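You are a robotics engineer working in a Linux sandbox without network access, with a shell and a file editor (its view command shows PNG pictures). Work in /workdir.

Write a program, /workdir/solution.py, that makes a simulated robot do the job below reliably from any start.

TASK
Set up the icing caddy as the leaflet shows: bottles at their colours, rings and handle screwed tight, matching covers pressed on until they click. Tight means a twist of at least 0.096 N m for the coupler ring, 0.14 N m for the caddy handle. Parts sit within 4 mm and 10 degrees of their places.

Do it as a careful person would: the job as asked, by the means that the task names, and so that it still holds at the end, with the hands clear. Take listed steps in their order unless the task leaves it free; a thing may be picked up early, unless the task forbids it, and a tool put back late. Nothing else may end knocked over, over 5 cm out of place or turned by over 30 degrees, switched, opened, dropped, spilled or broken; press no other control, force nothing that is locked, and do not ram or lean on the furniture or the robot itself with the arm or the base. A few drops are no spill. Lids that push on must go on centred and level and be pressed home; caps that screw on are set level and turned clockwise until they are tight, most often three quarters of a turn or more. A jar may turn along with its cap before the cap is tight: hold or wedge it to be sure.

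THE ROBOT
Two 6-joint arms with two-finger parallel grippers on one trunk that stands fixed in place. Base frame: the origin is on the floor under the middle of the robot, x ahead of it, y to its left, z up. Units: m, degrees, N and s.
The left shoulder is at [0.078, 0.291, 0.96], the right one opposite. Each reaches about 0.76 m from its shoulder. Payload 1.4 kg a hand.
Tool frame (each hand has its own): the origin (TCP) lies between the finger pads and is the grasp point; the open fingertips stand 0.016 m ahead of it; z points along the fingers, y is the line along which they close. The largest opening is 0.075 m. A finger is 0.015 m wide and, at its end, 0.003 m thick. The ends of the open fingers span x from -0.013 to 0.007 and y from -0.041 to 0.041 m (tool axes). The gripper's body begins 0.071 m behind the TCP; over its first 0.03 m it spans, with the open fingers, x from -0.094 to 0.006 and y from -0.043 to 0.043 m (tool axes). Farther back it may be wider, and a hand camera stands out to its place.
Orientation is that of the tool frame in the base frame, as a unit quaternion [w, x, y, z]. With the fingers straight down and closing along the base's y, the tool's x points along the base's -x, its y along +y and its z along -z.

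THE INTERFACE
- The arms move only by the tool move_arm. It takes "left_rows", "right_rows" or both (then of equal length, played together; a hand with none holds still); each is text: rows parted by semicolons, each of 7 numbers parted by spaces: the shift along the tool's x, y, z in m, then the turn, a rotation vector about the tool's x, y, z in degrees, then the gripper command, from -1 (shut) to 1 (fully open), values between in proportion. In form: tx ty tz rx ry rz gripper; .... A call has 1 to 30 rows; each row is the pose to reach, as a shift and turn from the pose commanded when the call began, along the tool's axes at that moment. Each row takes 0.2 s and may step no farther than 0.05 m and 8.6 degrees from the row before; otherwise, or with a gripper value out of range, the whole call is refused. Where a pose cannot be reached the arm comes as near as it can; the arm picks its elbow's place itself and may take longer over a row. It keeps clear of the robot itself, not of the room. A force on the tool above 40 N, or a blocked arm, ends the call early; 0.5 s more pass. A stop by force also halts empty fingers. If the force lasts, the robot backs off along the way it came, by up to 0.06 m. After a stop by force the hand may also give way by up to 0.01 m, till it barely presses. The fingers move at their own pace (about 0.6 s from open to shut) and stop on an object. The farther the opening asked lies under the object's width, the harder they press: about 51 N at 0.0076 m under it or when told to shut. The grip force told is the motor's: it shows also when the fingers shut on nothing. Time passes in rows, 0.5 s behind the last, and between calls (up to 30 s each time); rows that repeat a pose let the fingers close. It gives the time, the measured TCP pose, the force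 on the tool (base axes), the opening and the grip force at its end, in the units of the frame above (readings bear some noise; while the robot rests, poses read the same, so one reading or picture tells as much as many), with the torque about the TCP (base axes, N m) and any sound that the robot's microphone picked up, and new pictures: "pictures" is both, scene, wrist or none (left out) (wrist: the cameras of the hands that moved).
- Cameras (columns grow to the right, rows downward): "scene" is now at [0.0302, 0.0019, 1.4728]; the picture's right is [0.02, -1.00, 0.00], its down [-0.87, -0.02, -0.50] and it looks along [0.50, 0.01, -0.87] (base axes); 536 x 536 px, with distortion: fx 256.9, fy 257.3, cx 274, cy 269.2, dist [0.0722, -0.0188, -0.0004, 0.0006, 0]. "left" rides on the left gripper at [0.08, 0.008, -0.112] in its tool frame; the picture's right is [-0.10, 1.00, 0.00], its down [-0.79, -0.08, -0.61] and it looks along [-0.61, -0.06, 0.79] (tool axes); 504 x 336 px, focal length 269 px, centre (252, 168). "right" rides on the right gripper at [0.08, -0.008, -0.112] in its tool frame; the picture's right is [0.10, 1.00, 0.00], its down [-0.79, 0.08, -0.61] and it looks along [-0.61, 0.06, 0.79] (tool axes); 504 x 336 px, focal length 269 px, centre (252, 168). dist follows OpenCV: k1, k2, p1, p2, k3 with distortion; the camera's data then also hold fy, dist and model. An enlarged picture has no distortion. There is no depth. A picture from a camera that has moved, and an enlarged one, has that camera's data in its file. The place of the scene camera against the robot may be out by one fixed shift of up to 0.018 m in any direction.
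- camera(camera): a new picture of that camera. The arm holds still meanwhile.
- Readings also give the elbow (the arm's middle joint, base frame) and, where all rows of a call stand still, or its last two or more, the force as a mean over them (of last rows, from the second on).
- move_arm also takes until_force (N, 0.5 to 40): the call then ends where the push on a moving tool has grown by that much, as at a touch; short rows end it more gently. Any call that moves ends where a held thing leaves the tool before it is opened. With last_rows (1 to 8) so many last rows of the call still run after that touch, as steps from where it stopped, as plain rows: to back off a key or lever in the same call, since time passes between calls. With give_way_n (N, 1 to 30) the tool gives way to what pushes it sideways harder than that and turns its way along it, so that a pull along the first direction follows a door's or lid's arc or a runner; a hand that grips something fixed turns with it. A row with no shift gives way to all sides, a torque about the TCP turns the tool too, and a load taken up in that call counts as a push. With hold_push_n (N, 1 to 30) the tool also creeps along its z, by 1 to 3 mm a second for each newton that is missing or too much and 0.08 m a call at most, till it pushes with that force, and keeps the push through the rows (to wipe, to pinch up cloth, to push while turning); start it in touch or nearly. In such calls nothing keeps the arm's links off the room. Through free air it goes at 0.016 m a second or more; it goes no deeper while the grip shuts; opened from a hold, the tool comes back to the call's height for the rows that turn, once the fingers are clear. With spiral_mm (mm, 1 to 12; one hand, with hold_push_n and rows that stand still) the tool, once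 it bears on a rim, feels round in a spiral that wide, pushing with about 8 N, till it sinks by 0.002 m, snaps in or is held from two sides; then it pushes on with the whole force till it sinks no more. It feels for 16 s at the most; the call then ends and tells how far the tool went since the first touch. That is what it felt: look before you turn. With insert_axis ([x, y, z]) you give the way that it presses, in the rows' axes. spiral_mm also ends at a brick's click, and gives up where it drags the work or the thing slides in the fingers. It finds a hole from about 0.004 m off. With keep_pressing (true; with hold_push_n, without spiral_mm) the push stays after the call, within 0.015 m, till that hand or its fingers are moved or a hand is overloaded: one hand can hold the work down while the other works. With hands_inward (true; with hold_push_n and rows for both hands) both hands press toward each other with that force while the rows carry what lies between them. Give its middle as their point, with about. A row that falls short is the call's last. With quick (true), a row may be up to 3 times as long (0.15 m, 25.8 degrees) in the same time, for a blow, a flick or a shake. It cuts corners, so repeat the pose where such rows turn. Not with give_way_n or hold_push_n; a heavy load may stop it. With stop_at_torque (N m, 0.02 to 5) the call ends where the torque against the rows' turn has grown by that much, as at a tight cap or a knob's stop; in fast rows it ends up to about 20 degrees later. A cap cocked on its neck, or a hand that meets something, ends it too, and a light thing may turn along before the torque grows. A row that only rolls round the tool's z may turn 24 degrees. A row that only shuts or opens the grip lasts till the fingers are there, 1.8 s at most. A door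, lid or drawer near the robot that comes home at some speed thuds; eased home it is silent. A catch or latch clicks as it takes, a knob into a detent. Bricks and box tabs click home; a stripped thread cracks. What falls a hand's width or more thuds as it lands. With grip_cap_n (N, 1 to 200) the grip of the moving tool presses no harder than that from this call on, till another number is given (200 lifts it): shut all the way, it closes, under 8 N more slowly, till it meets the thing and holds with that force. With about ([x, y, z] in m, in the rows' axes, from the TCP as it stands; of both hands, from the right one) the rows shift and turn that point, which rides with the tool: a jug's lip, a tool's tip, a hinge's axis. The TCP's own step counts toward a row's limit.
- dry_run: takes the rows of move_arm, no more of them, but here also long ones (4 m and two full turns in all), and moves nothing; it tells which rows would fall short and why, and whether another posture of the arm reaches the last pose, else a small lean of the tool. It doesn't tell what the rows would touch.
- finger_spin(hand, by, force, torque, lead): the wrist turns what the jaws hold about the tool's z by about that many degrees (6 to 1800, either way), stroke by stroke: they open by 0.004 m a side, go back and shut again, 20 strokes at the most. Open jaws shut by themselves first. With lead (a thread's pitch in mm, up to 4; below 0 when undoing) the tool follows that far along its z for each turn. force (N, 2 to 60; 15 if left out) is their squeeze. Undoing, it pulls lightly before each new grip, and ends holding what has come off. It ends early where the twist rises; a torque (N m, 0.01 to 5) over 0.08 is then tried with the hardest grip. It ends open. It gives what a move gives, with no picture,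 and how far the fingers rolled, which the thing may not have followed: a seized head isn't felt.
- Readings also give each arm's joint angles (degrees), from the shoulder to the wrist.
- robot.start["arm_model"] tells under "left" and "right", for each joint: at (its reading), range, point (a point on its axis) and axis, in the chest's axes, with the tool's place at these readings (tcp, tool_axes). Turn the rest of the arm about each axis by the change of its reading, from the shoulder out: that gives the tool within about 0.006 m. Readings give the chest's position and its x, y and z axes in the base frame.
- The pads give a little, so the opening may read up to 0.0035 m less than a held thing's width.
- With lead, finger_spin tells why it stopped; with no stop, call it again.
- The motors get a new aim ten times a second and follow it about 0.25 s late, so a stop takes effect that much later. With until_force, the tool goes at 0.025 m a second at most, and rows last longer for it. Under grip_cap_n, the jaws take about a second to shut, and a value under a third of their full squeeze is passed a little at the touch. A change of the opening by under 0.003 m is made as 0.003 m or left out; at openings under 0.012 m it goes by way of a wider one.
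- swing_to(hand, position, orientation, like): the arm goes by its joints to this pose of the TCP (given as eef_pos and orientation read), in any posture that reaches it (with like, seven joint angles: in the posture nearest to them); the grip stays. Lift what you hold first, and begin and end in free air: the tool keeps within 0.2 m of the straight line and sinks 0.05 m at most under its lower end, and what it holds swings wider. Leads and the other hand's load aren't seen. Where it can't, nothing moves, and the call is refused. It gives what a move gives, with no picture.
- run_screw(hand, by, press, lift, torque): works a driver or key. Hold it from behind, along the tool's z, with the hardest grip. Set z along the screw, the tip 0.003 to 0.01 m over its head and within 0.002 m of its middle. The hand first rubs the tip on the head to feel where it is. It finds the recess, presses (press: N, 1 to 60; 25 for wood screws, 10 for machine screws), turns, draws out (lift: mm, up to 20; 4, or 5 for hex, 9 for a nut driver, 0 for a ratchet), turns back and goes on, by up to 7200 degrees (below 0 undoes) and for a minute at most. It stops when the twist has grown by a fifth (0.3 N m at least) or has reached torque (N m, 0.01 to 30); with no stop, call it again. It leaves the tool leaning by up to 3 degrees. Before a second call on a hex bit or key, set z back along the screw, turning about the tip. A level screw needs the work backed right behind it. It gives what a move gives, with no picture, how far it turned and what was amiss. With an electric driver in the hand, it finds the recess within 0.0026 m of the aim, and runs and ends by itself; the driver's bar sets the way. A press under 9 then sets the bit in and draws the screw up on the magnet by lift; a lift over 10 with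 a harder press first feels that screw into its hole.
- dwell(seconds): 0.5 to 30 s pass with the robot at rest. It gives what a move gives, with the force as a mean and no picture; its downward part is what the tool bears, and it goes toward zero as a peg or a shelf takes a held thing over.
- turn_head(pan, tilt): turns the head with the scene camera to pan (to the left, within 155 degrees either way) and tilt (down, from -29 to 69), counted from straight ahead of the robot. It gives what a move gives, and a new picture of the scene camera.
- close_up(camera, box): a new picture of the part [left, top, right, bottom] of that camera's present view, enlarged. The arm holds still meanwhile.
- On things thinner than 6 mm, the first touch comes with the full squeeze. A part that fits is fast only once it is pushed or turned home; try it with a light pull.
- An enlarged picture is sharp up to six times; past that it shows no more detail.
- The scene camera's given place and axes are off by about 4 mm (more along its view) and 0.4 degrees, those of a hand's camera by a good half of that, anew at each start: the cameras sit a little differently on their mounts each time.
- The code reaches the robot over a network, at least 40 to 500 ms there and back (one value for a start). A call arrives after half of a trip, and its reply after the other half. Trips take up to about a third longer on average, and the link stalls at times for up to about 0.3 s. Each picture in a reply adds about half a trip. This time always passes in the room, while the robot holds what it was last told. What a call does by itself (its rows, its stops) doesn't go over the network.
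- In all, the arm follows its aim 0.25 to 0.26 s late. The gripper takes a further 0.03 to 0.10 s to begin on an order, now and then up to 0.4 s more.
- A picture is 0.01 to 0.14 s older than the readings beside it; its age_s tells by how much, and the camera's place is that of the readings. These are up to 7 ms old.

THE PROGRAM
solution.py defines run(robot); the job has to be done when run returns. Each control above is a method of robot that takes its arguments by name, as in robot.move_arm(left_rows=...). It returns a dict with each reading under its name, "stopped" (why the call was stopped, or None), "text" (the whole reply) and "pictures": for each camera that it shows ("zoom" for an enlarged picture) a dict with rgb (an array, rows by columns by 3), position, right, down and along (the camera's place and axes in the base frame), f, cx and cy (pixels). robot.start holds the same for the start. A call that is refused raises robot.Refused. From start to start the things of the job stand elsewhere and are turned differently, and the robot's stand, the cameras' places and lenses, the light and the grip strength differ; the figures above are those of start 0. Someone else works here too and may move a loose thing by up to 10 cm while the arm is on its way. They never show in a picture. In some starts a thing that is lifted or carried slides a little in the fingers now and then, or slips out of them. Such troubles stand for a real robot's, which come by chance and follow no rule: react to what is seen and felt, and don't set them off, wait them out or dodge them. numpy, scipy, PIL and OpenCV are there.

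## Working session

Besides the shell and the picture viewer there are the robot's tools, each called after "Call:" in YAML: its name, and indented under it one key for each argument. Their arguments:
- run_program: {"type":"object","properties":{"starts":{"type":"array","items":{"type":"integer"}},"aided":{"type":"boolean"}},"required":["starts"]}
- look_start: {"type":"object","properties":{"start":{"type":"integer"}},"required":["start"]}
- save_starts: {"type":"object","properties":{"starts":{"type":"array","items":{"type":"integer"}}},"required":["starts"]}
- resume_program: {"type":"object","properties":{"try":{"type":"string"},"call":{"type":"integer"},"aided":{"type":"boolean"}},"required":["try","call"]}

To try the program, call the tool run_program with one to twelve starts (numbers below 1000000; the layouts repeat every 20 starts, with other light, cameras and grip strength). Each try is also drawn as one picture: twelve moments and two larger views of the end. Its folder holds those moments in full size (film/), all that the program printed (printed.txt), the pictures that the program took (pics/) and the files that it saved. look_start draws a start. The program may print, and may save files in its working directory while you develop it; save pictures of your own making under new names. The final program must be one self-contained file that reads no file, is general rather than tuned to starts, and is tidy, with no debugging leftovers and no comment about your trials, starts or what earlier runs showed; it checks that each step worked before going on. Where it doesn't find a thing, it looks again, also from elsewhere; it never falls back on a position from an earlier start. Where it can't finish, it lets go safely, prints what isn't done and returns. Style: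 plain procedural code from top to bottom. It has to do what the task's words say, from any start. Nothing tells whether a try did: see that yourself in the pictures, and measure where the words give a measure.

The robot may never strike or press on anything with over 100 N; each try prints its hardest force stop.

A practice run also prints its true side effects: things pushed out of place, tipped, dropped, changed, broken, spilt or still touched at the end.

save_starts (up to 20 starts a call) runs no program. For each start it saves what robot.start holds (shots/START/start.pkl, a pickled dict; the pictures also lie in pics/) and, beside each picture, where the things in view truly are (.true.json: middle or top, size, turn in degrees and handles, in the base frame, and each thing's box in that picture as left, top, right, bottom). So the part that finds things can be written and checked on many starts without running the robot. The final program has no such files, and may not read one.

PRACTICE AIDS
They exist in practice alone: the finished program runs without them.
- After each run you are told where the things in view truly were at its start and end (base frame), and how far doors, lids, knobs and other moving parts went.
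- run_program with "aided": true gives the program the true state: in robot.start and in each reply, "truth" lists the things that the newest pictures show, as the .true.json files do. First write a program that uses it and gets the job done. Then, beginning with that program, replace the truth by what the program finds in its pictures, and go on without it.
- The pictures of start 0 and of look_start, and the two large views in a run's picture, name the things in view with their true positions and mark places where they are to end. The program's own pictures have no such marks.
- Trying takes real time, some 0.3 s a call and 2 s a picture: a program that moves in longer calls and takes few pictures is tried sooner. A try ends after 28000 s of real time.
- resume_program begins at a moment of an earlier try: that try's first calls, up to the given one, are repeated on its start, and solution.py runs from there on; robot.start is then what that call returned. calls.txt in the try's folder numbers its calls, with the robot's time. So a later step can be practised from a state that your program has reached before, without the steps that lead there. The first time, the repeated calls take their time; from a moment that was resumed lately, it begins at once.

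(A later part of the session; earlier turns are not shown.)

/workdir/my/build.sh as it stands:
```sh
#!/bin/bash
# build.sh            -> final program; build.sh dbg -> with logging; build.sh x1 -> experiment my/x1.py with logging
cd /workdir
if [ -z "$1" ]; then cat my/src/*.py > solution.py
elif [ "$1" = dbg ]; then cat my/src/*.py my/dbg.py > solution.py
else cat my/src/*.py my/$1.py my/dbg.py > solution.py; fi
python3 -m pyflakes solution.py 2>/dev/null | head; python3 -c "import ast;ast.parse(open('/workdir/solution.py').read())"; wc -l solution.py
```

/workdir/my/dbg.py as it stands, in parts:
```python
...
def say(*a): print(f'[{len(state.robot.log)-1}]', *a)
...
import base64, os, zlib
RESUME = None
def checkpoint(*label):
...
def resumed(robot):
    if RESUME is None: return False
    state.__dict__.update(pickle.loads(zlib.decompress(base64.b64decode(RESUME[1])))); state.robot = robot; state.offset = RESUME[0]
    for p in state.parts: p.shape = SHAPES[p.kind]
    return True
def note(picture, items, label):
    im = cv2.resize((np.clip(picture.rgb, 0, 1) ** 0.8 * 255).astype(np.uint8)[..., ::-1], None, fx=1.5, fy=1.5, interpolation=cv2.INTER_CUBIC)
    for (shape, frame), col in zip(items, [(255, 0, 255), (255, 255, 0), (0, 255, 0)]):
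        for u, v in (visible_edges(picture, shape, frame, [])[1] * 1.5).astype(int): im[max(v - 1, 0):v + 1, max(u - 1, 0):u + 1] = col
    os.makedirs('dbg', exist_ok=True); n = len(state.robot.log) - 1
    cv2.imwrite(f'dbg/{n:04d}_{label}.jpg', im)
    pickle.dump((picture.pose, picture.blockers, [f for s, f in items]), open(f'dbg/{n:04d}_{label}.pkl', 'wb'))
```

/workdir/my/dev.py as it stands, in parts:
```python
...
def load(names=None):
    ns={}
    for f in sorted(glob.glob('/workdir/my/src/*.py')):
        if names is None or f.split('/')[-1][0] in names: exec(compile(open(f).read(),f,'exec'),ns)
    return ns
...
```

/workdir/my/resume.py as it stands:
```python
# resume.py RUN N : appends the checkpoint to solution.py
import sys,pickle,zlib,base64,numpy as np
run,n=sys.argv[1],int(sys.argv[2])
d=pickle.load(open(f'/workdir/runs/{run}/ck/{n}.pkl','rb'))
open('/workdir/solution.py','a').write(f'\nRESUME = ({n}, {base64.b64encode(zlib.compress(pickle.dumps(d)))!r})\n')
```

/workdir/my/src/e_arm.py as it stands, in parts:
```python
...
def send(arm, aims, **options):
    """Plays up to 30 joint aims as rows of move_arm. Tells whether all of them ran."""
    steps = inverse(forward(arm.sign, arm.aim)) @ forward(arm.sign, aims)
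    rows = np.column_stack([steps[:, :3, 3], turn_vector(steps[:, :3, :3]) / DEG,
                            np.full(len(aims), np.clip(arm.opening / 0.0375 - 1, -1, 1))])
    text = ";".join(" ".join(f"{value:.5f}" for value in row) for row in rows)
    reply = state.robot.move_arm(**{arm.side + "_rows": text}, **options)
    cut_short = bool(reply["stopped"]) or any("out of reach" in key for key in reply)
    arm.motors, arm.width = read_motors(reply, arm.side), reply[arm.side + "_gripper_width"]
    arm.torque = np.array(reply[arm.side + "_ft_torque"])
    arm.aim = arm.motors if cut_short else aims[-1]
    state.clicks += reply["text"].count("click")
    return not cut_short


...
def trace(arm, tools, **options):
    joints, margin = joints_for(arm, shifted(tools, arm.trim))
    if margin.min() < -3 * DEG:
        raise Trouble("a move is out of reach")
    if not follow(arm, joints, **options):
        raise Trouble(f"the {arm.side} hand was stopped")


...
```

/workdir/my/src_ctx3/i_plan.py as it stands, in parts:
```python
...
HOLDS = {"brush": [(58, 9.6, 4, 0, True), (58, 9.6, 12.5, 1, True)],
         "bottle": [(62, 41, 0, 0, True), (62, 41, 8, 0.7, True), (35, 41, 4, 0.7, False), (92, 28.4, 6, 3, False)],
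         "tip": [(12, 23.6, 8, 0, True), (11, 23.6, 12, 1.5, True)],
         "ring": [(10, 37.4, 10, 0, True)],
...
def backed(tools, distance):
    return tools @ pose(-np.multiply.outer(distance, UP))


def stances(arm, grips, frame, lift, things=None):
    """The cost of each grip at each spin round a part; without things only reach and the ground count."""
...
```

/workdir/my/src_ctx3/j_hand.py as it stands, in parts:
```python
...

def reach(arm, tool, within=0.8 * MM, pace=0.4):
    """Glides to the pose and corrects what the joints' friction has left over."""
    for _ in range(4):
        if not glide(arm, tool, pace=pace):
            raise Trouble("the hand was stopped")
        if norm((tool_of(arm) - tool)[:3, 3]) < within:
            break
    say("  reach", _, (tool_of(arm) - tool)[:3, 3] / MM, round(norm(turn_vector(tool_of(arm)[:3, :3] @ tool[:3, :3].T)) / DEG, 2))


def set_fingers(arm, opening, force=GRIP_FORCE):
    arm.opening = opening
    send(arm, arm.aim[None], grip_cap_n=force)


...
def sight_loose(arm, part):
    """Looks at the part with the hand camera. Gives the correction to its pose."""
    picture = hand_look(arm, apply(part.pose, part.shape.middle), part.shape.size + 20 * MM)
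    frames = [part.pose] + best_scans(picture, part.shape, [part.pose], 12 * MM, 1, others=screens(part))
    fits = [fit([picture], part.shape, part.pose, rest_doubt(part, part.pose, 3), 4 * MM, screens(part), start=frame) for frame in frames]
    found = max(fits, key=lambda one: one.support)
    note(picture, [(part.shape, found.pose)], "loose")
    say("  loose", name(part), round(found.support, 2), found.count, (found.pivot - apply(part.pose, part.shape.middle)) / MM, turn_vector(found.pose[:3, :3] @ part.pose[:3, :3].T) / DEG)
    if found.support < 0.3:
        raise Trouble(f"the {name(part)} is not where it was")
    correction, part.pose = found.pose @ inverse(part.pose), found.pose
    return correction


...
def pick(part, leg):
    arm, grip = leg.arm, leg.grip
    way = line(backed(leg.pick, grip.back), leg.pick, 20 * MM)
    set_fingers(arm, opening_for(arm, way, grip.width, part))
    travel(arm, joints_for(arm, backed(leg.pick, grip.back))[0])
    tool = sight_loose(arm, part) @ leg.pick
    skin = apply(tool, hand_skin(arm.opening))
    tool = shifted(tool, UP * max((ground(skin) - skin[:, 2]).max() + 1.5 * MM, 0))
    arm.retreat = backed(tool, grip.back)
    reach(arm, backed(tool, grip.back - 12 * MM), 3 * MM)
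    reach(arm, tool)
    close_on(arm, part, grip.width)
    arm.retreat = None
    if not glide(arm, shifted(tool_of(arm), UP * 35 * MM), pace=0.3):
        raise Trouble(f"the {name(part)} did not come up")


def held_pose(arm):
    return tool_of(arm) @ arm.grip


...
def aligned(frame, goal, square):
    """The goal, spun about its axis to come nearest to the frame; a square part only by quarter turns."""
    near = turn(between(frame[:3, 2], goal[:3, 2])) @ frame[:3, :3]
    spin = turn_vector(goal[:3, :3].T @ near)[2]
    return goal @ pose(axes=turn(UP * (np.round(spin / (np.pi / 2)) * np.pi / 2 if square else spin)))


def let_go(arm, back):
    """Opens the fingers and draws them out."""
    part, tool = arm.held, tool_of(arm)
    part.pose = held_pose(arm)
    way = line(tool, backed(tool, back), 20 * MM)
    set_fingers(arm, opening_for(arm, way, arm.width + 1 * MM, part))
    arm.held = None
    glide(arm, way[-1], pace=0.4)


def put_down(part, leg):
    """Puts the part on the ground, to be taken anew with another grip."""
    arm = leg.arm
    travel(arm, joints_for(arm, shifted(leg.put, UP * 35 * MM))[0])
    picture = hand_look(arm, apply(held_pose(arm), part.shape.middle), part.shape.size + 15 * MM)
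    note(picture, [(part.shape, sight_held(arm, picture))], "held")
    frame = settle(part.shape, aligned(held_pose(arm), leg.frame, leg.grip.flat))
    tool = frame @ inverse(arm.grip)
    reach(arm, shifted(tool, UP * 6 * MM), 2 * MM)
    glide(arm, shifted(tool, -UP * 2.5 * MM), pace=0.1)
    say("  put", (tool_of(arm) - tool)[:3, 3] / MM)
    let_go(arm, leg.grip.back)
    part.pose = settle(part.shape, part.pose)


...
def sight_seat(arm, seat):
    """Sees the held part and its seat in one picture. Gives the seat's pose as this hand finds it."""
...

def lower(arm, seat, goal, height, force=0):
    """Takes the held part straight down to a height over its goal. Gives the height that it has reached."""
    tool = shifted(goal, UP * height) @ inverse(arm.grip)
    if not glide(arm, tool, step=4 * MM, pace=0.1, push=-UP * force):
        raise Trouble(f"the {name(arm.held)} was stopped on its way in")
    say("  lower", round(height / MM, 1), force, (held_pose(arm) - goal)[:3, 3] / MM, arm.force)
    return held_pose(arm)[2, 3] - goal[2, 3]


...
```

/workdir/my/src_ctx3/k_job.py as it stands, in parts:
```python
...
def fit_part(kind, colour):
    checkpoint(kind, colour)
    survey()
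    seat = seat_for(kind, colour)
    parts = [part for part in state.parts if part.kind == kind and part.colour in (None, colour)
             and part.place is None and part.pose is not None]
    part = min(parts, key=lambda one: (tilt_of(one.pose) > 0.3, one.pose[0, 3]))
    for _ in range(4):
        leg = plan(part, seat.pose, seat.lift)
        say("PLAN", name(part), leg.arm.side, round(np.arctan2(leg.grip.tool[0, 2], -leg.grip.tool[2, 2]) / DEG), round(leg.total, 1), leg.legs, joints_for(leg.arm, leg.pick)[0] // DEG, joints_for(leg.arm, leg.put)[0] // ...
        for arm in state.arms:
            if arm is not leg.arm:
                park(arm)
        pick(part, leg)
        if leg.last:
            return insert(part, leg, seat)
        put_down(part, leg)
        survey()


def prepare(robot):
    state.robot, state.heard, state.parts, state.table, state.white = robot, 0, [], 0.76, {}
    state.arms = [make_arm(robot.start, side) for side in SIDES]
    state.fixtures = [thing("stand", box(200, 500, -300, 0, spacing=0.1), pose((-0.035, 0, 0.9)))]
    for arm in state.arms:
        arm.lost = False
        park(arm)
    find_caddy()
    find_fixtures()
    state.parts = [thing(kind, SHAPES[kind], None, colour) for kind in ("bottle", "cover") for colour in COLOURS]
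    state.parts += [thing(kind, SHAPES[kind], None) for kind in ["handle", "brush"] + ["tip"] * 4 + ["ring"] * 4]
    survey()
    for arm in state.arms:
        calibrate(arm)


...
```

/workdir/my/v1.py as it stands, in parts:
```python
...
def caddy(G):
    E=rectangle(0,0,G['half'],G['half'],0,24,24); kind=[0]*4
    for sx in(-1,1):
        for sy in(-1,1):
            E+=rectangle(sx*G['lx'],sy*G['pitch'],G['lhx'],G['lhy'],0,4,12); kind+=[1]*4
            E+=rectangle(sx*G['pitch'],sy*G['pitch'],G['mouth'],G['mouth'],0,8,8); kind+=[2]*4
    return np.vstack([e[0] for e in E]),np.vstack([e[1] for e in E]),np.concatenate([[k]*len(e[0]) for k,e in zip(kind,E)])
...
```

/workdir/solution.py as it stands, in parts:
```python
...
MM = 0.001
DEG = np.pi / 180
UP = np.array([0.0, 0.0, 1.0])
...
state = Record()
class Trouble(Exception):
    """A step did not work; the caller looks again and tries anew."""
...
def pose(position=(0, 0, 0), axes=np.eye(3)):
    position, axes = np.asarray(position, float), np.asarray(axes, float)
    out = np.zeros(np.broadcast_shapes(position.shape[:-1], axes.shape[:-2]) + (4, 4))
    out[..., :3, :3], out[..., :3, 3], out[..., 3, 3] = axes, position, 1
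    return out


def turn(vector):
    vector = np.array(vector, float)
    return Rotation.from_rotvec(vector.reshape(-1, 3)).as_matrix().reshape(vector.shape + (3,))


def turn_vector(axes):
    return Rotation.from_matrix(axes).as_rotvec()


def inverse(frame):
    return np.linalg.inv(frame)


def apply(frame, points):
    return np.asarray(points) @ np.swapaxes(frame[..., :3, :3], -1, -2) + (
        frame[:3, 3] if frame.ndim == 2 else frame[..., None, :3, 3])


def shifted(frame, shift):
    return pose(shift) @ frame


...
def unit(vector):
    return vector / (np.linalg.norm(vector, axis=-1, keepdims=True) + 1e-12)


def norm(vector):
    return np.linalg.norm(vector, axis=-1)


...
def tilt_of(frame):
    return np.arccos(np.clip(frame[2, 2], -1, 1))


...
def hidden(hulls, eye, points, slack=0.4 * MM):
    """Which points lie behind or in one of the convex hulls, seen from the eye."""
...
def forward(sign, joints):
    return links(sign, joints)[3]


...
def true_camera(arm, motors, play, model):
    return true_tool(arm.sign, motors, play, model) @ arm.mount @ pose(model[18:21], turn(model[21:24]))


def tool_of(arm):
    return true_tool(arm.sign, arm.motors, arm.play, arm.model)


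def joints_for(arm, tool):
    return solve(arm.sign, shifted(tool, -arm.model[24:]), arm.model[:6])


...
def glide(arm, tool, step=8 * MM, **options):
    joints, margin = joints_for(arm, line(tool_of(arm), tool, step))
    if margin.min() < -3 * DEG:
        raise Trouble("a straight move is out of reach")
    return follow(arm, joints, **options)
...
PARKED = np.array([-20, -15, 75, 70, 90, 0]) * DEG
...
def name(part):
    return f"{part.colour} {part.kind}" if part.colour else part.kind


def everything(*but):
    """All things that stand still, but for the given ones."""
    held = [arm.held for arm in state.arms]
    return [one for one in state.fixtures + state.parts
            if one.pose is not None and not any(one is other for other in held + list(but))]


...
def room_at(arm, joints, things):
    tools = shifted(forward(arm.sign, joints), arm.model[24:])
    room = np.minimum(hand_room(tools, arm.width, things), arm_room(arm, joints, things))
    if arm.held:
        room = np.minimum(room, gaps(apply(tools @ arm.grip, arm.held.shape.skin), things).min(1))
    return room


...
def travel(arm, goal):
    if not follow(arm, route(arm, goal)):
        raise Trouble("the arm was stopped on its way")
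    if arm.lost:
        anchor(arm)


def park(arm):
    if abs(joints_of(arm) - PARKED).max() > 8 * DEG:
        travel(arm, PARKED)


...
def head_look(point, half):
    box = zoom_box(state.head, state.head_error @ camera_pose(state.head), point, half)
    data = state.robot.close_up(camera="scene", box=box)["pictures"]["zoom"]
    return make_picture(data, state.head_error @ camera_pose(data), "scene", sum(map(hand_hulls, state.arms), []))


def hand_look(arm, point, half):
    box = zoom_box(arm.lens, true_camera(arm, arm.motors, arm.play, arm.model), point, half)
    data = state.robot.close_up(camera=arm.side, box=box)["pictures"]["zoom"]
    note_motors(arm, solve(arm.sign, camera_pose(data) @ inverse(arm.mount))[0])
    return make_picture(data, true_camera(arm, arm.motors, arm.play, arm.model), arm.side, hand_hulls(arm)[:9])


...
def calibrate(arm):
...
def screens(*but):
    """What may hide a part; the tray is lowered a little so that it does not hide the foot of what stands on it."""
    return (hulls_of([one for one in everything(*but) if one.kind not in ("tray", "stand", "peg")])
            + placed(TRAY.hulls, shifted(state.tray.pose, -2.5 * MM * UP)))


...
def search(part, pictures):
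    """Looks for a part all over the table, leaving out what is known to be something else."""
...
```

```bash
cd /workdir && python3 - <<'EOF'
p='my/src/j_hand.py'; s=open(p).read()
a=s.index('def reach'); b=s.index('def set_fingers')
s=s[:a]+s[b:]
s=s.replace('''    reach(arm, backed(tool, grip.back - 12 * MM), 3 * MM)
    reach(arm, tool)
''','''    reach(arm, tool, 1.5 * MM)
''').replace('''    if not glide(arm, shifted(tool_of(arm), UP * 35 * MM), pace=0.3):
        raise Trouble(f"the {name(part)} did not come up")
''','''    glide(arm, shifted(tool_of(arm), UP * 35 * MM), fade=False)
''').replace("glide(arm, way[-1], pace=0.4)","glide(arm, way[-1], fade=False)").replace("glide(arm, shifted(tool, -UP * 2.5 * MM), pace=0.1)","glide(arm, tool, 2 * MM, push=-UP * 1)")
a=s.index('def lower')
s=s[:a]+'''def lower(arm, goal, height, force=0, **options):
    """Takes the held part straight to a height over its goal. Gives the height that it has reached."""
    glide(arm, shifted(goal, UP * height) @ inverse(arm.grip), 2 * MM, push=-UP * force, **options)
    say("  lower", round(height / MM, 1), force, (held_pose(arm) - goal)[:3, 3] / MM, arm.torque)
    return held_pose(arm)[2, 3] - goal[2, 3]


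def insert(part, leg, seat):
    arm = leg.arm
    travel(arm, joints_for(arm, shifted(leg.put, UP * seat.lift))[0])
    for _ in range(2):
        goal = aligned(held_pose(arm), sight_seat(arm, seat), leg.grip.flat)
        reach(arm, shifted(goal, UP * (seat.depth + 5 * MM)) @ inverse(arm.grip))
    lower(arm, goal, max(seat.depth - 7 * MM, 0))
    lower(arm, goal, 0, 2)
    sight_seat(arm, seat)
    return goal
'''
open(p,'w').write(s)
p='my/src/k_job.py'; s=open(p).read()
s=s.replace("state.heard","state.clicks").replace("        arm.lost = False\n","").replace('''            return insert(part, leg, seat)
''','''            return part, leg, seat, insert(part, leg, seat)
''')
open(p,'w').write(s)
p='my/src/i_plan.py'; s=open(p).read()
s=s.replace('''"tip": [(12, 23.6, 8, 0, True), (11, 23.6, 12, 1.5, True)]''','''"tip": [(13.5, 23.6, 8, 0, True), (12, 23.6, 12, 1.5, True)]''').replace('(62, 41, 0, 0, True), (62, 41, 8, 0.7, True)','(50, 41, 5, 0, True), (62, 41, 8, 0.7, True)')
open(p,'w').write(s)
EOF
cat > my/x3.py <<'EOF'

def adopt():
    state.clicks = 0
    for arm in state.arms:
        if len(arm.model) == 27:
            arm.model = np.delete(arm.model, range(12, 18)); arm.push = np.zeros(3); arm.trim = np.zeros(3)

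def tell(*words):
    say('   TRUTH', [(t['name'], t['centre'], t['yaw'], t['tilt']) for t in state.robot.truth or [] if any(w in t['name'] for w in words) and t['centre'][2] > 0.82 and abs(t['centre'][0] - .475) < .06 and abs(t['centre'][1] - state.caddy.pose[1, 3]) < .07])

def strokes_test(part, leg, seat, goal, forces, pitch=3):
    arm = leg.arm
    frame = held_pose(arm) @ pose(axes=np.eye(3))
    frame = aligned(frame, goal, False); frame[2, 3] = held_pose(arm)[2, 3]
    grip = Record(**{**leg.grip.__dict__, 'tool': inverse(arm.grip)})
    costs, tools = stances(arm, [grip], frame, 5 * MM, everything(part))
    say('costs', costs[0].round(1))
    lo = hi = 0
    while costs[0, (lo - 1) % 24] < 6 and lo > -8: lo -= 1
    while costs[0, (hi + 1) % 24] < 6 and hi < 8: hi += 1
    say('span', lo * 15, hi * 15)
    def at(angle): return frame @ pose(axes=turn(UP * angle * DEG)) @ inverse(arm.grip)
    start = 0
    for force, options in forces:
        set_fingers(arm, 0, force); w = arm.width
        angles = np.linspace(start, lo * 15, int((start - lo * 15) / 5) + 2)[1:]
        try:
            trace(arm, np.array([at(a) for a in angles]), push=-UP * 2, fade=False, **options)
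        except Trouble as t: say(t)
        r = state.robot.last
        now = inverse(frame) @ held_pose(arm)
        say('stroke', force, r[arm.side + '_grip_force'], round(w / MM, 1), 'from', start, 'at', now[:3, 3] / MM, turn_vector(now[:3, :3]) / DEG, 'torque', arm.torque, r[arm.side + '_contact_force'], 'lag', (arm.aim - arm.motors) / DEG)
        set_fingers(arm, grip.width + 9 * MM)
        start = hi * 15
        angles = np.linspace(turn_vector(now[:3, :3])[2] / DEG, start, int((start - lo * 15) / 6) + 2)[1:]
        trace(arm, np.array([at(a) for a in angles]))
        picture = hand_look(arm, frame[:3, 3], 0.05); note(picture, [(part.shape, frame)], 'stroke'); tell('ring', 'handle', 'red icing')

def mechanics():
    arm = state.arms[1]; travel(arm, PARKED)
    part, leg, seat, goal = fit_part('ring', 'red')
    tell('ring', 'tip', 'red icing')
    strokes_test(part, leg, seat, goal, [(8, {})] * 7 + [(15, {})] * 2 + [(8, dict(stop_at_torque=0.1)), (30, dict(stop_at_torque=0.1)), (30, {})])
    let_go(leg.arm, leg.grip.back); part.place, part.pose = seat, seat.pose
    part, leg, seat, goal = fit_part('cover', 'red')
    arm = leg.arm
    for force in (4, 8, 12, 16, 20, 25):
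        h = lower(arm, goal, held_pose(arm)[2, 3] - goal[2, 3], force, fade=False)
        say('force', state.robot.last[arm.side + '_contact_force'], 'clicks', state.clicks)
        if state.clicks: break
    lower(arm, goal, h, 0); sight_seat(arm, seat); tell('cover', 'ring', 'tip', 'red icing')
    let_go(arm, leg.grip.back); part.place, part.pose = seat, seat.pose
    part, leg, seat, goal = fit_part('handle', None)
    note(head_look(state.caddy.pose[:3, 3] + UP * 0.04, 0.1), [(part.shape, held_pose(leg.arm))], 'head')
    strokes_test(part, leg, seat, goal, [(12, {})] * 8 + [(25, {})] * 2)
    let_go(leg.arm, leg.grip.back)

def scan_parts():
    random = np.random.default_rng(0); out = []
    for arm in state.arms: calibrate(arm); out.append(('cal', arm.side, arm.sightings, arm.model))
    P = state.parts
    pick_ = lambda kind, lying, k=0: sorted([p for p in P if p.kind == kind and (tilt_of(p.pose) > 0.5) == lying], key=lambda p: p.pose[0, 3])[k]
    for part in (pick_('tip', False), pick_('tip', False, 1), pick_('tip', True, -1), pick_('ring', False), pick_('ring', False, 1), pick_('cover', False), pick_('cover', True), pick_('bottle', False), pick_('bottle', False, -1), pick_('handle', True), pick_('brush', False)):
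        arm = state.arms[int(part.pose[1, 3] < 0)]; park(state.arms[int(part.pose[1, 3] >= 0)])
        target = apply(part.pose, part.shape.middle); d = 0.115 + 1.3 * part.shape.size
        joints = random.uniform(np.array([-40, -20, 20, -60, 30, -100]) * DEG, np.array([80, 80, 135, 80, 150, 100]) * DEG, (400000, 6))
        cams = true_camera(arm, joints[:1], arm.model); cams = shifted(forward(arm.sign, joints), arm.model[18:]) @ arm.mount
        x, y, z = apply(inverse(cams), target[None])[:, 0].T
        ok = (abs(x / z) < 0.4) & (abs(y / z + 0.15) < 0.2) & (abs(z - d) < 0.025)
        joints, cams = joints[ok][:600], cams[ok][:600]
        ok = (room_at(arm, joints, everything()) > 18 * MM)
        ok &= np.array([not hidden(screens(part), c[:3, 3], apply(part.pose, part.shape.skin[::3]) + UP * 0.003).any() for c in cams])
        joints, dirs = joints[ok], unit(cams[ok][:, :3, 3] - target)
        say('SCAN', name(part), len(joints))
        if not len(joints): continue
        chosen = [dirs[:, 2].argmin()]
        while len(chosen) < 5: chosen.append(norm(dirs[:, None] - dirs[chosen]).min(1).argmax())
        for k in chosen:
            try: travel(arm, joints[k])
            except Trouble as t: say(t); continue
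            picture = hand_look(arm, target, part.shape.size + 12 * MM)
            out.append((part.kind, id(part), part.pose, picture.pose, len(state.robot.log) - 1, picture.blockers, screens(part)))
    pickle.dump(out, open('out.pkl', 'wb'))

def run(robot):
    resumed(robot); adopt()
    scan_parts() if state.offset == 54 else mechanics()
EOF
python3 - <<'EOF'
p='/workdir/my/resume.py'
open(p,'w').write('''# resume.py RUN N [RUN N ...] : appends the checkpoints to solution.py (chosen by the robot's time)
import sys,pickle,zlib,base64,re,numpy as np
out={}
for run,n in zip(sys.argv[1::2],map(int,sys.argv[2::2])):
    d=pickle.load(open(f'/workdir/runs/{run}/ck/{n}.pkl','rb'))
    t=int(re.search(rf'CHECKPOINT {n} .* t (\\d+)',open(f'/workdir/runs/{run}/printed.txt').read())[1])
    out[t]=(n,base64.b64encode(zlib.compress(pickle.dumps(d))))
open('/workdir/solution.py','a').write(f'\\nRESUMES = {out!r}\\n')
''')
p='/workdir/my/dbg.py'; s=open(p).read()
s=s.replace('RESUME = None','RESUMES = None').replace('''    if RESUME is None: return False
''','''    if RESUMES is None or robot.start['t'] < 1: return False
    RESUME = RESUMES[min(RESUMES, key=lambda t: abs(t - robot.start['t']))]
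''')
open(p,'w').write(s)
EOF
my/build.sh x3 && python3 my/resume.py 013_start7 54 013_start7 277 && ls -la solution.py && sed -n '54,56p;276,279p' runs/013_start7/calls.txt | cut -c1-150
```

```text
1461 solution.py
-rw-r--r-- 1 agent agent 4145593 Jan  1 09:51 solution.py
54 145.4 s move_arm
55 145.7 s close_up
56 146.3 s close_up
276 515.6 s move_arm
277 518.0 s move_arm
278 522.2 s move_arm
279 522.6 s close_up
```

Call:
resume_program:
  try: "013_start7"
  call: 277
  aided: true

```text
start 7: the program ran to its end; ended at 556 s after 15 calls; force stops 1, the hardest at 40 N; side effects: none; picture: runs/016_start7/film.png
truly, at the start (base frame, m): red icing bottle middle [0.353, 0.148, 0.809], turned -90.0 degrees; icing tip middle [0.437, -0.131, 0.785], turned -6.0 degrees; yellow icing bottle middle [0.53, 0.26, 0.821], turned -90.0 degrees; icing tip middle [0.322, -0.203, 0.773], turned -29.0 degrees; green icing bottle middle [0.53, 0.18, 0.821], turned -90.0 degrees; icing tip middle [0.685, -0.211, 0.764], turned -67.0 degrees; blue icing bottle middle [0.345, 0.218, 0.809], turned -175.0 degrees; icing tip middle [0.415, -0.28, 0.785], turned -90.0 degrees; tip brush middle [0.53, 0.33, 0.82], turned -90.0 degrees; coupler ring middle [0.485, -0.1, 0.774], turned -90.0 degrees; red tip cover middle [0.555, -0.22, 0.786], turned -90.0 degrees; coupler ring middle [0.485, -0.16, 0.774], turned -90.0 degrees; yellow tip cover middle [0.607, -0.125, 0.781], turned 0.0 degrees; coupler ring middle [0.44, -0.219, 0.774], turned 159.0 degrees; green tip cover middle [0.555, -0.28, 0.786], turned -90.0 degrees; coupler ring middle [0.485, -0.28, 0.774], turned -90.0 degrees
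truly, at the end (base frame, m): red icing bottle middle [0.517, 0.072, 0.829], turned -90.0 degrees; icing tip middle [0.437, -0.131, 0.785], turned -6.0 degrees; yellow icing bottle middle [0.517, -0.013, 0.829], turned -90.0 degrees; icing tip middle [0.517, 0.072, 0.893], turned 0.0 degrees; green icing bottle middle [0.432, 0.073, 0.829], turned 180.0 degrees; icing tip middle [0.685, -0.211, 0.764], turned -67.0 degrees; blue icing bottle middle [0.432, -0.013, 0.829], turned 180.0 degrees; icing tip middle [0.415, -0.28, 0.785], turned -90.0 degrees; tip brush middle [0.407, 0.03, 0.828], turned -121.0 degrees; coupler ring middle [0.485, -0.1, 0.774], turned -90.0 degrees; red tip cover middle [0.555, -0.22, 0.786], turned -90.0 degrees; coupler ring middle [0.485, -0.16, 0.774], turned -90.0 degrees; yellow tip cover middle [0.607, -0.125, 0.781], turned 0.0 degrees; coupler ring middle [0.494, -0.223, 0.774], turned 157.0 degrees; green tip cover middle [0.555, -0.28, 0.786], turned -90.0 degrees; coupler ring middle [0.485, -0.28, 0.774], turned -90.0 degrees
=== CHECKPOINT 278 ring red t 522
[6] check tip 0.44
[7] PLAN ring right 40 5.1 1 [ 22.  25. 127.  -1. 121.  45.] [39. 47. 65. 26. 86. -5.]
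[11]   loose ring 0.35 102 [16.46  4.29  5.6 ] [ 0. -0.  0.]
[14]   reach 2 [1.17 1.47 0.94] 0.84
[15]   width 0.0 37.4
Traceback (most recent call last):
  File "solution.py", line 1436, in run
    try: _run(logged)
         ~~~~^^^^^^^^
  File "solution.py", line 1405, in run
    scan_parts() if state.offset == 54 else mechanics()
                                            ~~~~~~~~~^^
  File "solution.py", line 1359, in mechanics
    part, leg, seat, goal = fit_part('ring', 'red')
                            ~~~~~~~~^^^^^^^^^^^^^^^
  File "solution.py", line 1285, in fit_part
    pick(part, leg)
    ~~~~^^^^^^^^^^^
  File "solution.py", line 1155, in pick
    close_on(arm, part, grip.width)
    ~~~~~~~~^^^^^^^^^^^^^^^^^^^^^^^
  File "solution.py", line 1137, in close_on
    raise Trouble(f"the fingers did not get the {name(part)}")
<run_path>.Trouble: the fingers did not get the ring

real time 35 robot 34 calls 16 sim 555.8
```

Call:
resume_program:
  try: "013_start7"
  call: 54
  aided: true

```text
start 7: the program ran to its end; ended at 702 s after 173 calls; force stops 0; side effects: none; picture: runs/017_start7/film.png
truly, at the start (base frame, m): red icing bottle middle [0.353, 0.148, 0.809], turned -90.0 degrees; icing tip middle [0.437, -0.131, 0.785], turned -6.0 degrees; yellow icing bottle middle [0.53, 0.26, 0.821], turned -90.0 degrees; icing tip middle [0.322, -0.203, 0.773], turned -29.0 degrees; green icing bottle middle [0.53, 0.18, 0.821], turned -90.0 degrees; icing tip middle [0.685, -0.211, 0.764], turned -67.0 degrees; blue icing bottle middle [0.345, 0.218, 0.809], turned -175.0 degrees; icing tip middle [0.415, -0.28, 0.785], turned -90.0 degrees; tip brush middle [0.53, 0.33, 0.82], turned -90.0 degrees; coupler ring middle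 [0.485, -0.1, 0.774], turned -90.0 degrees; red tip cover middle [0.555, -0.22, 0.786], turned -90.0 degrees; coupler ring middle [0.485, -0.16, 0.774], turned -90.0 degrees; yellow tip cover middle [0.607, -0.125, 0.781], turned 0.0 degrees; coupler ring middle [0.44, -0.219, 0.774], turned 159.0 degrees; green tip cover middle [0.555, -0.28, 0.786], turned -90.0 degrees; coupler ring middle [0.485, -0.28, 0.774], turned -90.0 degrees
truly, at the end (base frame, m): red icing bottle middle [0.353, 0.148, 0.809], turned -90.0 degrees; icing tip middle [0.437, -0.131, 0.785], turned -6.0 degrees; yellow icing bottle middle [0.53, 0.26, 0.821], turned -90.0 degrees; icing tip middle [0.322, -0.203, 0.773], turned -29.0 degrees; green icing bottle middle [0.53, 0.18, 0.821], turned -90.0 degrees; icing tip middle [0.685, -0.211, 0.764], turned -67.0 degrees; blue icing bottle middle [0.345, 0.218, 0.809], turned -175.0 degrees; icing tip middle [0.415, -0.28, 0.785], turned -90.0 degrees; tip brush middle [0.53, 0.33, 0.82], turned -90.0 degrees; coupler ring middle [0.485, -0.1, 0.774], turned -90.0 degrees; red tip cover middle [0.555, -0.22, 0.786], turned -90.0 degrees; coupler ring middle [0.482, -0.198, 0.774], turned -89.0 degrees; yellow tip cover middle [0.607, -0.125, 0.781], turned 0.0 degrees; coupler ring middle [0.44, -0.219, 0.774], turned 159.0 degrees; green tip cover middle [0.555, -0.28, 0.786], turned -90.0 degrees; coupler ring middle [0.485, -0.28, 0.774], turned -90.0 degrees
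[47] SCAN tip 12
[62] SCAN tip 24
[75] SCAN tip 2
[86] SCAN ring 2
[97] SCAN ring 0
[97] SCAN green cover 6
[110] SCAN yellow cover 3
[127] SCAN blue bottle 98
[144] SCAN yellow bottle 105
[159] SCAN handle 195
[173] SCAN brush 0
real time 435 robot 403 calls 174 sim 701.7
```

```bash
cd /workdir && python3 - <<'EOF'
p='my/src/j_hand.py'; s=open(p).read()
s=s.replace("if found.support < 0.3:\n        raise Trouble(f\"the {name(part)} is not","if found.support < 0.42:\n        raise Trouble(f\"the {name(part)} is not")
open(p,'w').write(s)
p='my/x3.py'; s=open(p).read()
s=s.replace('''def mechanics():''','''_fit_part = fit_part
def fit_part(kind, colour):
    for _ in range(3):
        try: return _fit_part(kind, colour)
        except Trouble as t:
            say('TROUBLE', t)
            for arm in state.arms:
                if arm.retreat is not None:
                    set_fingers(arm, 0.05); glide(arm, arm.retreat, fade=False); arm.retreat = None

def mechanics():''').replace("arm.push = np.zeros(3);","arm.push = np.zeros(3); arm.retreat = None;")
open(p,'w').write(s)
EOF
my/build.sh x3 && python3 my/resume.py 013_start7 277
```

```text
1471 solution.py
```

Call:
resume_program:
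  try: "013_start7"
  call: 277
  aided: true

```text
start 7: the program ran to its end; ended at 1215 s after 262 calls; force stops 0; side effects: none; picture: runs/018_start7/film.png
truly, at the start (base frame, m): red icing bottle middle [0.353, 0.148, 0.809], turned -90.0 degrees; icing tip middle [0.437, -0.131, 0.785], turned -6.0 degrees; yellow icing bottle middle [0.53, 0.26, 0.821], turned -90.0 degrees; icing tip middle [0.322, -0.203, 0.773], turned -29.0 degrees; green icing bottle middle [0.53, 0.18, 0.821], turned -90.0 degrees; icing tip middle [0.685, -0.211, 0.764], turned -67.0 degrees; blue icing bottle middle [0.345, 0.218, 0.809], turned -175.0 degrees; icing tip middle [0.415, -0.28, 0.785], turned -90.0 degrees; tip brush middle [0.53, 0.33, 0.82], turned -90.0 degrees; coupler ring middle [0.485, -0.1, 0.774], turned -90.0 degrees; red tip cover middle [0.555, -0.22, 0.786], turned -90.0 degrees; coupler ring middle [0.485, -0.16, 0.774], turned -90.0 degrees; yellow tip cover middle [0.607, -0.125, 0.781], turned 0.0 degrees; coupler ring middle [0.44, -0.219, 0.774], turned 159.0 degrees; green tip cover middle [0.555, -0.28, 0.786], turned -90.0 degrees; coupler ring middle [0.485, -0.28, 0.774], turned -90.0 degrees
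truly, at the end (base frame, m): red icing bottle middle [0.517, 0.072, 0.829], turned -90.0 degrees; icing tip middle [0.388, -0.131, 0.775], turned -146.0 degrees; yellow icing bottle middle [0.517, -0.013, 0.829], turned -90.0 degrees; icing tip middle [0.517, 0.071, 0.893], turned 10.0 degrees; green icing bottle middle [0.432, 0.073, 0.829], turned 180.0 degrees; icing tip middle [0.685, -0.211, 0.764], turned -67.0 degrees; blue icing bottle middle [0.433, -0.013, 0.829], turned 180.0 degrees; icing tip middle [0.415, -0.28, 0.785], turned -90.0 degrees; tip brush middle [0.407, 0.03, 0.828], turned -121.0 degrees; coupler ring middle [0.485, -0.1, 0.774], turned -90.0 degrees; red tip cover middle [0.517, 0.071, 0.9], turned -41.0 degrees; coupler ring middle [0.511, -0.193, 0.774], turned -64.0 degrees; yellow tip cover middle [0.607, -0.124, 0.781], turned 0.0 degrees; coupler ring middle [0.5, -0.231, 0.774], turned 152.0 degrees; green tip cover middle [0.555, -0.28, 0.786], turned -90.0 degrees; coupler ring middle [0.517, 0.072, 0.872], turned -144.0 degrees
3 -1.07  0.5  -0.49 -0.37]
[204]    TRUTH [('red icing bottle', [0.517, 0.072, 0.829], -90.0, 0), ('coupler ring', [0.517, 0.072, 0.872], -144.0, 0)]
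[207] stroke 12 0.1 0.0 from 60 at [-2.35 -5.88 -8.21] [ -1.44  -0.15 -59.55] torque [-0.01 -0.03  0.06] [-4.0, 1.0, -1.4] lag [-0.37  1.26 -1.77  1.34 -0.8  -0.76]
[211]    TRUTH [('red icing bottle', [0.517, 0.072, 0.829], -90.0, 0), ('coupler ring', [0.517, 0.072, 0.872], -144.0, 0)]
[214] stroke 12 0.0 0.0 from 60 at [-1.89 -5.53 -8.07] [ -1.54  -0.48 -59.83] torque [ 0.   -0.03  0.02] [-4.2, 1.2, -0.9] lag [-0.23  0.61 -0.71  0.47 -0.4  -0.37]
[218]    TRUTH [('red icing bottle', [0.517, 0.072, 0.829], -90.0, 0), ('coupler ring', [0.517, 0.072, 0.872], -144.0, 0)]
[221] stroke 12 0.1 0.1 from 60 at [-2.97 -5.08 -7.37] [ -1.49  -0.41 -59.79] torque [ 0.03 -0.01  0.07] [-4.8, 2.3, -2.6] lag [-0.12  0.64 -0.6   0.32 -0.42 -0.26]
[225]    TRUTH [('red icing bottle', [0.517, 0.072, 0.829], -90.0, 0), ('coupler ring', [0.517, 0.072, 0.872], -144.0, 0)]
[228] stroke 12 0.1 0.8 from 60 at [-2.   -4.25 -8.3 ] [ -1.24  -0.41 -59.94] torque [-0.01 -0.06 -0.02] [-5.6, 1.6, -2.1] lag [-0.15  0.7  -0.98  0.81 -0.3  -0.17]
[232]    TRUTH [('red icing bottle', [0.517, 0.072, 0.829], -90.0, 0), ('coupler ring', [0.517, 0.072, 0.872], -144.0, 0)]
[235] stroke 12 0.0 0.0 from 60 at [-2.66 -5.24 -8.68] [ -1.37  -0.38 -59.82] torque [ 0.   -0.02 -0.02] [-6.0, 2.0, -1.8] lag [-0.15  0.87 -1.29  0.91 -0.4  -0.26]
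[239]    TRUTH [('red icing bottle', [0.517, 0.072, 0.829], -90.0, 0), ('coupler ring', [0.517, 0.072, 0.872], -144.0, 0)]
[242] stroke 12 33.1 0.0 from 60 at [-3.12 -4.94 -8.52] [ -1.27  -0.03 -59.83] torque [ 0.01 -0.01  0.04] [-3.1, 0.1, -1.7] lag [-0.27  1.17 -1.69  1.22 -0.7  -0.26]
[246]    TRUTH [('red icing bottle', [0.517, 0.072, 0.829], -90.0, 0), ('coupler ring', [0.517, 0.072, 0.872], -144.0, 0)]
[249] stroke 25 0.1 0.0 from 60 at [-3.52 -4.65 -8.52] [ -1.36  -0.01 -59.72] torque [ 0.   -0.04  0.04] [-4.2, 0.6, -1.1] lag [-0.26  1.04 -1.46  1.11 -0.79 -0.37]
[253]    TRUTH [('red icing bottle', [0.517, 0.072, 0.829], -90.0, 0), ('coupler ring', [0.517, 0.072, 0.872], -144.0, 0)]
[256] stroke 25 0.1 0.1 from 60 at [-3.15 -5.4  -8.79] [ -1.35  -0.25 -59.87] torque [-0.01  0.    0.02] [-4.4, 0.8, -0.6] lag [-0.16  1.   -1.5   0.99 -0.49 -0.17]
[260]    TRUTH [('red icing bottle', [0.517, 0.072, 0.829], -90.0, 0), ('coupler ring', [0.517, 0.072, 0.872], -144.0, 0)]
real time 960 robot 946 calls 263 sim 1214.7
```

```bash
cd /workdir && sed "s/('red icing bottle', /B/; s/('coupler ring', /R/g; s/('icing tip', /T/g; s/('red tip cover', /C/" runs/018_start7/printed.txt | cut -c1-215 | head -110
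```

```text
=== CHECKPOINT 278 ring red t 522
[7] PLAN ring right 40 5.1 1 [ 22.  25. 127.  -1. 121.  45.] [39. 47. 65. 26. 86. -5.]
[11]   loose ring 0.31 99 [17.27  1.98  5.03] [-0.02 -0.02 -0.  ]
[11] TROUBLE the ring is not where it was
=== CHECKPOINT 288 ring red t 539
[17] check ring 0.15
[23] search ring 0.56 (array([ 0.5 , -0.23,  0.77]), np.float64(0.0))
[23] PLAN ring right 40 5.1 1 [ 13.  32. 115.   7. 123.  50.] [39. 47. 65. 26. 86. -5.]
[26]   loose ring 0.74 105 [-2.54 -1.3  -1.75] [ 0.14  0.2  -0.  ]
[29]   reach 2 [-0.51 -0.33 -1.53] 0.65
[30]   width 37.4 37.4
[34]   held 0.75 91 1 [ 0.24 -0.15  1.39] [-0.22  0.23  0.24]
[34]   seat 0.62 82 [ 0.02 -0.13  0.14] [0.12 0.15 0.  ]
[37]   reach 2 [-0.57  0.77 -0.63] 0.86
[38]   held 0.72 89 1 [-0.14 -0.03  0.2 ] [-0.07 -0.03  0.09]
[38]   seat 0.63 73 [-0.07 -0.39  0.13] [0.13 0.09 0.02]
[41]   reach 2 [-1.95 -0.4  -3.03] 1.04
[42]   lower 41.0 0 [ 0.07  0.76 39.78] [ 0.    0.04 -0.02]
[44]   lower 0.0 2 [1.12 2.27 6.47] [ 0.01 -0.01 -0.03]
[45]   held 0.67 55 1 [-0.26  0.04 -0.25] [-0.04  2.04  0.04]
[45]   seat 0.62 88 [ 1.17  2.25 -0.15] [ 0.17  0.07 -0.04]
[45]    TRUTH [B[0.518, 0.074, 0.83], -90.0, 2), T[0.52, 0.075, 0.894], 3.0, 2), R[0.519, 0.075, 0.88], 1.0, 2)]
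[45] costs [   0.1    0.1    0.2 1000.  1000.  1000.  1000.  1000.  1000.  1000.  1000.  1000.  1000.  1000.  1000.  1000.  1000.  1000.  1000.  1000.  1000.     0.2    0.1    0.1]
[45] span -45 30
[47] stroke 8 8.5 37.8 from 0 at [ 1.44  2.09 -0.37] [  0.15   0.49 -44.02] torque [0.05 0.02 0.06] [-2.6, -2.2, 1.9] lag [-0.44  1.75 -0.76  1.19  0.39  0.56]
[50]    TRUTH [B[0.517, 0.072, 0.829], -93.0, 0), R[0.517, 0.072, 0.879], -42.0, 0)]
[52] stroke 8 7.0 36.6 from 30 at [ 1.72  1.87 -1.75] [  0.23   0.15 -44.15] torque [ 0.1  -0.01  0.08] [-3.9, -5.4, 0.4] lag [-0.4   1.91 -1.4   1.86  0.51  0.36]
[55]    TRUTH [B[0.517, 0.072, 0.829], -93.0, 0), R[0.517, 0.072, 0.878], -116.0, 0)]
[57] stroke 8 6.7 37.8 from 30 at [ 1.5   0.63 -0.76] [  0.11   0.12 -44.09] torque [ 0.1  -0.02  0.02] [-3.1, -3.4, 2.1] lag [-0.31  1.82 -1.08  1.78  0.51  0.55]
[60]    TRUTH [B[0.517, 0.072, 0.829], -93.0, 0), R[0.517, 0.072, 0.878], 169.0, 0)]
[62] stroke 8 6.3 36.7 from 30 at [ 1.53  1.27 -2.37] [  0.41   0.19 -43.97] torque [0.09 0.   0.07] [-3.0, -3.6, 1.2] lag [-0.27  1.74 -1.17  1.78  0.8   0.56]
[65]    TRUTH [B[0.517, 0.072, 0.829], -93.0, 0), R[0.517, 0.072, 0.877], 94.0, 0)]
[67] stroke 8 6.8 37.6 from 30 at [ 0.75  1.71 -2.67] [  0.1    0.42 -43.9 ] torque [ 0.02 -0.01  0.06] [-3.1, -4.1, 1.9] lag [-0.35  1.96 -1.72  2.11  0.48  0.77]
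[70]    TRUTH [B[0.517, 0.072, 0.829], -93.0, 0), R[0.517, 0.072, 0.876], 20.0, 0)]
[72] stroke 8 5.9 36.7 from 30 at [ 1.5   1.24 -1.16] [  0.07   0.21 -43.97] torque [ 0.04 -0.03  0.06] [-4.2, -4.9, 0.8] lag [-0.36  1.94 -1.39  1.96  0.49  0.66]
[75]    TRUTH [B[0.517, 0.072, 0.829], -93.0, 0), R[0.517, 0.072, 0.876], -56.0, 0)]
[77] stroke 8 7.3 37.8 from 30 at [ 1.43  1.62 -1.56] [ -0.04   0.4  -43.99] torque [0.03 0.03 0.08] [-0.9, -1.9, 2.3] lag [-0.45  1.85 -1.3   1.84  0.29  0.66]
[80]    TRUTH [B[0.517, 0.072, 0.829], -93.0, 0), R[0.517, 0.072, 0.875], -130.0, 0)]
[82] stroke 15 9.1 36.6 from 30 at [ 1.77  1.18 -1.57] [  0.22   0.31 -44.11] torque [ 0.08 -0.04  0.04] [-5.3, -5.6, 1.2] lag [-0.37  1.57 -0.71  1.42  0.49  0.46]
[85]    TRUTH [B[0.517, 0.072, 0.829], -93.0, 0), R[0.517, 0.072, 0.874], 154.0, 0)]
[87] stroke 15 15.3 37.5 from 30 at [ 1.17  1.28 -0.67] [  0.15   0.34 -43.99] torque [0.08 0.   0.05] [-3.0, -4.5, 1.3] lag [-0.34  1.83 -1.01  1.54  0.51  0.66]
[90]    TRUTH [B[0.517, 0.072, 0.829], -93.0, 0), R[0.517, 0.072, 0.874], 80.0, 0)]
[92] stroke 8 7.1 36.4 from 30 at [ 1.52  2.44 -0.27] [  0.23   0.48 -43.59] torque [ 0.1  -0.04  0.05] [-3.4, -3.2, 1.5] lag [-0.4   2.01 -1.21  1.55  0.7   0.96]
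[95]    TRUTH [B[0.517, 0.072, 0.829], -93.0, 0), R[0.517, 0.072, 0.873], 4.0, 0)]
[97] stroke 30 27.0 37.0 from 30 at [ 1.64  3.14 -2.47] [  0.54   0.37 -43.92] torque [0.06 0.03 0.03] [-5.2, -6.5, 1.5] lag [-0.4   1.89 -1.36  1.57  0.8   0.46]
[100]    TRUTH [B[0.517, 0.072, 0.829], -92.0, 0), R[0.517, 0.072, 0.873], -69.0, 0)]
[102] stroke 30 29.3 36.3 from 30 at [ 1.26  2.   -1.96] [  0.21   0.31 -44.2 ] torque [ 0.08 -0.02  0.05] [-3.1, -4.2, 1.4] lag [-0.4   1.83 -1.28  1.67  0.41  0.36]
[105]    TRUTH [B[0.517, 0.072, 0.829], -93.0, 0), R[0.517, 0.072, 0.872], -144.0, 0)]
=== CHECKPOINT 384 cover red t 794
[113] check ring 0.22
[119] search ring 0.57 (array([ 0.51, -0.24,  0.77]), np.float64(0.0))
[119] PLAN red cover right 50 3.3 1 [ 12.  35. 117. -23.  99.   8.] [38. 40. 79. 10. 85. -4.]
[123]   loose red cover 0.73 67 [ 1.31 -3.28  0.21] [ 0.06 -0.01  0.  ]
[126]   reach 2 [-0.02  1.05 -0.38] 0.9
[127]   width 29.5 31.0
[130]   held 0.83 61 1 [ 3.26 -0.22  1.96] [ 0.1   0.6  -0.13]
[130]   seat 0.66 90 [-0.71 -1.25  0.52] [-0.04  0.09 -0.  ]
[133]   reach 2 [-1.51  0.6  -0.96] 1.01
[134]   held 0.83 60 1 [ 0.02 -0.01 -0.03] [-0.03  0.04  0.02]
[134]   seat 0.64 82 [-1.07 -1.4   0.61] [ 0.16  0.04 -0.  ]
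[135]   reach 0 [-0.11  0.89 -0.27] 0.88
[136]   lower 27.0 0 [-1.56 -0.37 25.49] [-0.02 -0.02  0.  ]
[137]   lower 0.0 2 [0.23 0.79 0.95] [-0.01 -0.03 -0.01]
[138]   held 0.8 39 1 [ 0.32  0.06 -0.39] [-0.09  0.25  0.11]
[138]   seat 0.67 61 [-2.1  -1.26 -0.53] [-0.07  0.03  0.  ]
[139]   lower 0.7 4 [-1.18  0.85 -0.03] [-0.05  0.08  0.01]
[139] force [-2.0, -0.9, 3.9] clicks 0
[140]   lower -0.0 8 [ 0.27  1.79 -1.08] [-0.14  0.17  0.05]
[140] force [-0.9, -1.9, 8.6] clicks 0
[141]   lower -1.1 12 [-0.24  2.03 -2.38] [-0.13  0.23  0.07]
[141] force [-2.1, -2.8, 11.3] clicks 0
[142]   lower -2.4 16 [ 1.02  3.52 -3.69] [-0.17  0.21  0.03]
[142] force [-4.9, -3.9, 15.2] clicks 0
[143]   lower -3.7 20 [ 8.77 12.4  -4.79] [-0.1   0.24  0.02]
[143] force [-1.8, -1.4, 16.2] clicks 0
[144]   lower -4.8 25 [12.66 19.85 -9.23] [0.11 0.13 0.06]
[144] force [-2.4, -2.6, 20.0] clicks 0
[145]   lower -9.2 0 [6.57 7.05 3.89] [ 0.08 -0.05 -0.02]
[146]   held 0.5 78 7 [  6.7    0.04 -10.26] [  0.44 -29.82  -0.22]
[146]   seat 0.57 79 [-3.58 -3.06 -0.7 ] [-0.09 -0.23  0.01]
[146]    TRUTH [B[0.515, 0.07, 0.83], -90.0, 2), T[0.514, 0.068, 0.895], 10.0, 2), C[0.518, 0.074, 0.906], -44.0, 22), R[0.514, 0.069, 0.873], -144.0, 2)]
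=== CHECKPOINT 425 handle None t 890
[153] check tip 0.43
[154] PLAN handle left -70 8.9 2 [ -6.  12. 143.   8.  68. -17.] [-35.  41. 115.  34.  20.  76.]
[157]   loose handle 0.62 188 [-2.56  1.52 -0.83] [ 0.09  0.27 -0.34]
[158]   reach 0 [-0.4   0.1  -0.73] 0.07
[159]   width 14.7 15.0
[163]   held 0.73 165 1 [ 2.09 -0.17 -1.04] [0.12 0.63 0.22]
[164]   reach 0 [-0.25 -0.25 -1.71] 0.54
[165]   put [-0.66 -0.47 -0.08]
[172] check tip 0.44
[173] PLAN handle left 40 3.2 1 [ -6.  -4. 128.  15.  85.  -5.] [33. 22. 90. 27. 92.  2.]
[176]   loose handle 0.67 144 [-0.79  1.97 -0.71] [ 0.3  -0.03 -0.  ]
[177]   reach 0 [-0.52 -0.07 -0.82] 0.13
[178]   width 30.4 30.6
[181]   held 0.75 133 1 [ 0.95 -0.31  0.52] [-0.02  0.35  0.05]
[181]   seat 0.0 0 [0. 0. 0.] [0. 0. 0.]
[185]   reach 2 [ 0.42 -1.08 -0.21] 0.31
[186]   held 0.72 129 1 [ 0.16 -0.05 -0.4 ] [-0.12  0.56  0.11]
[186]   seat 0.0 0 [0. 0. 0.] [0. 0. 0.]
[187]   reach 0 [-0.43  0.16 -0.05] 0.25
[188]   lower 7.0 0 [ 6.42 -4.37 14.92] [-0.03 -0.01  0.04]
[189]   lower 0.0 2 [ 16.75 -10.37  13.74] [ 0.01 -0.05  0.02]
[190]   held 0.68 128 1 [-0.76 -0.06  0.85] [-0.08  4.37  0.03]
[190]   seat 0.0 0 [0. 0. 0.] [0. 0. 0.]
[191] costs [   0.     0.     0.     0.1    0.4 1000.  1000.  1000.  1000.  1000.  1000.  1000.  1000.  1000.  1000.  1000.  1000.  1000.  1000.  1000.     0.2    0.1    0.     0. ]
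[191] span -60 60
[193] stroke 12 14.3 30.7 from 0 at [3.49 0.51 0.11] [  0.29  -0.64 -59.86] torque [-0.01  0.04  0.  ] [-4.8, 0.6, 0.7] lag [-0.27  1.59 -1.09  1.7   0.31 -0.77]
[197]    TRUTH [B[0.517, 0.072, 0.829], -90.0, 0), R[0.517, 0.072, 0.872], -144.0, 0)]
[200] stroke 12 0.1 0.0 from 60 at [-2.2  -6.8  -7.56] [ -1.59  -0.41 -59.84] torque [0.01 0.   0.01] [-3.8, 1.2, -1.6] lag [-0.27  0.93 -1.07  0.5  -0.49 -0.37]
```

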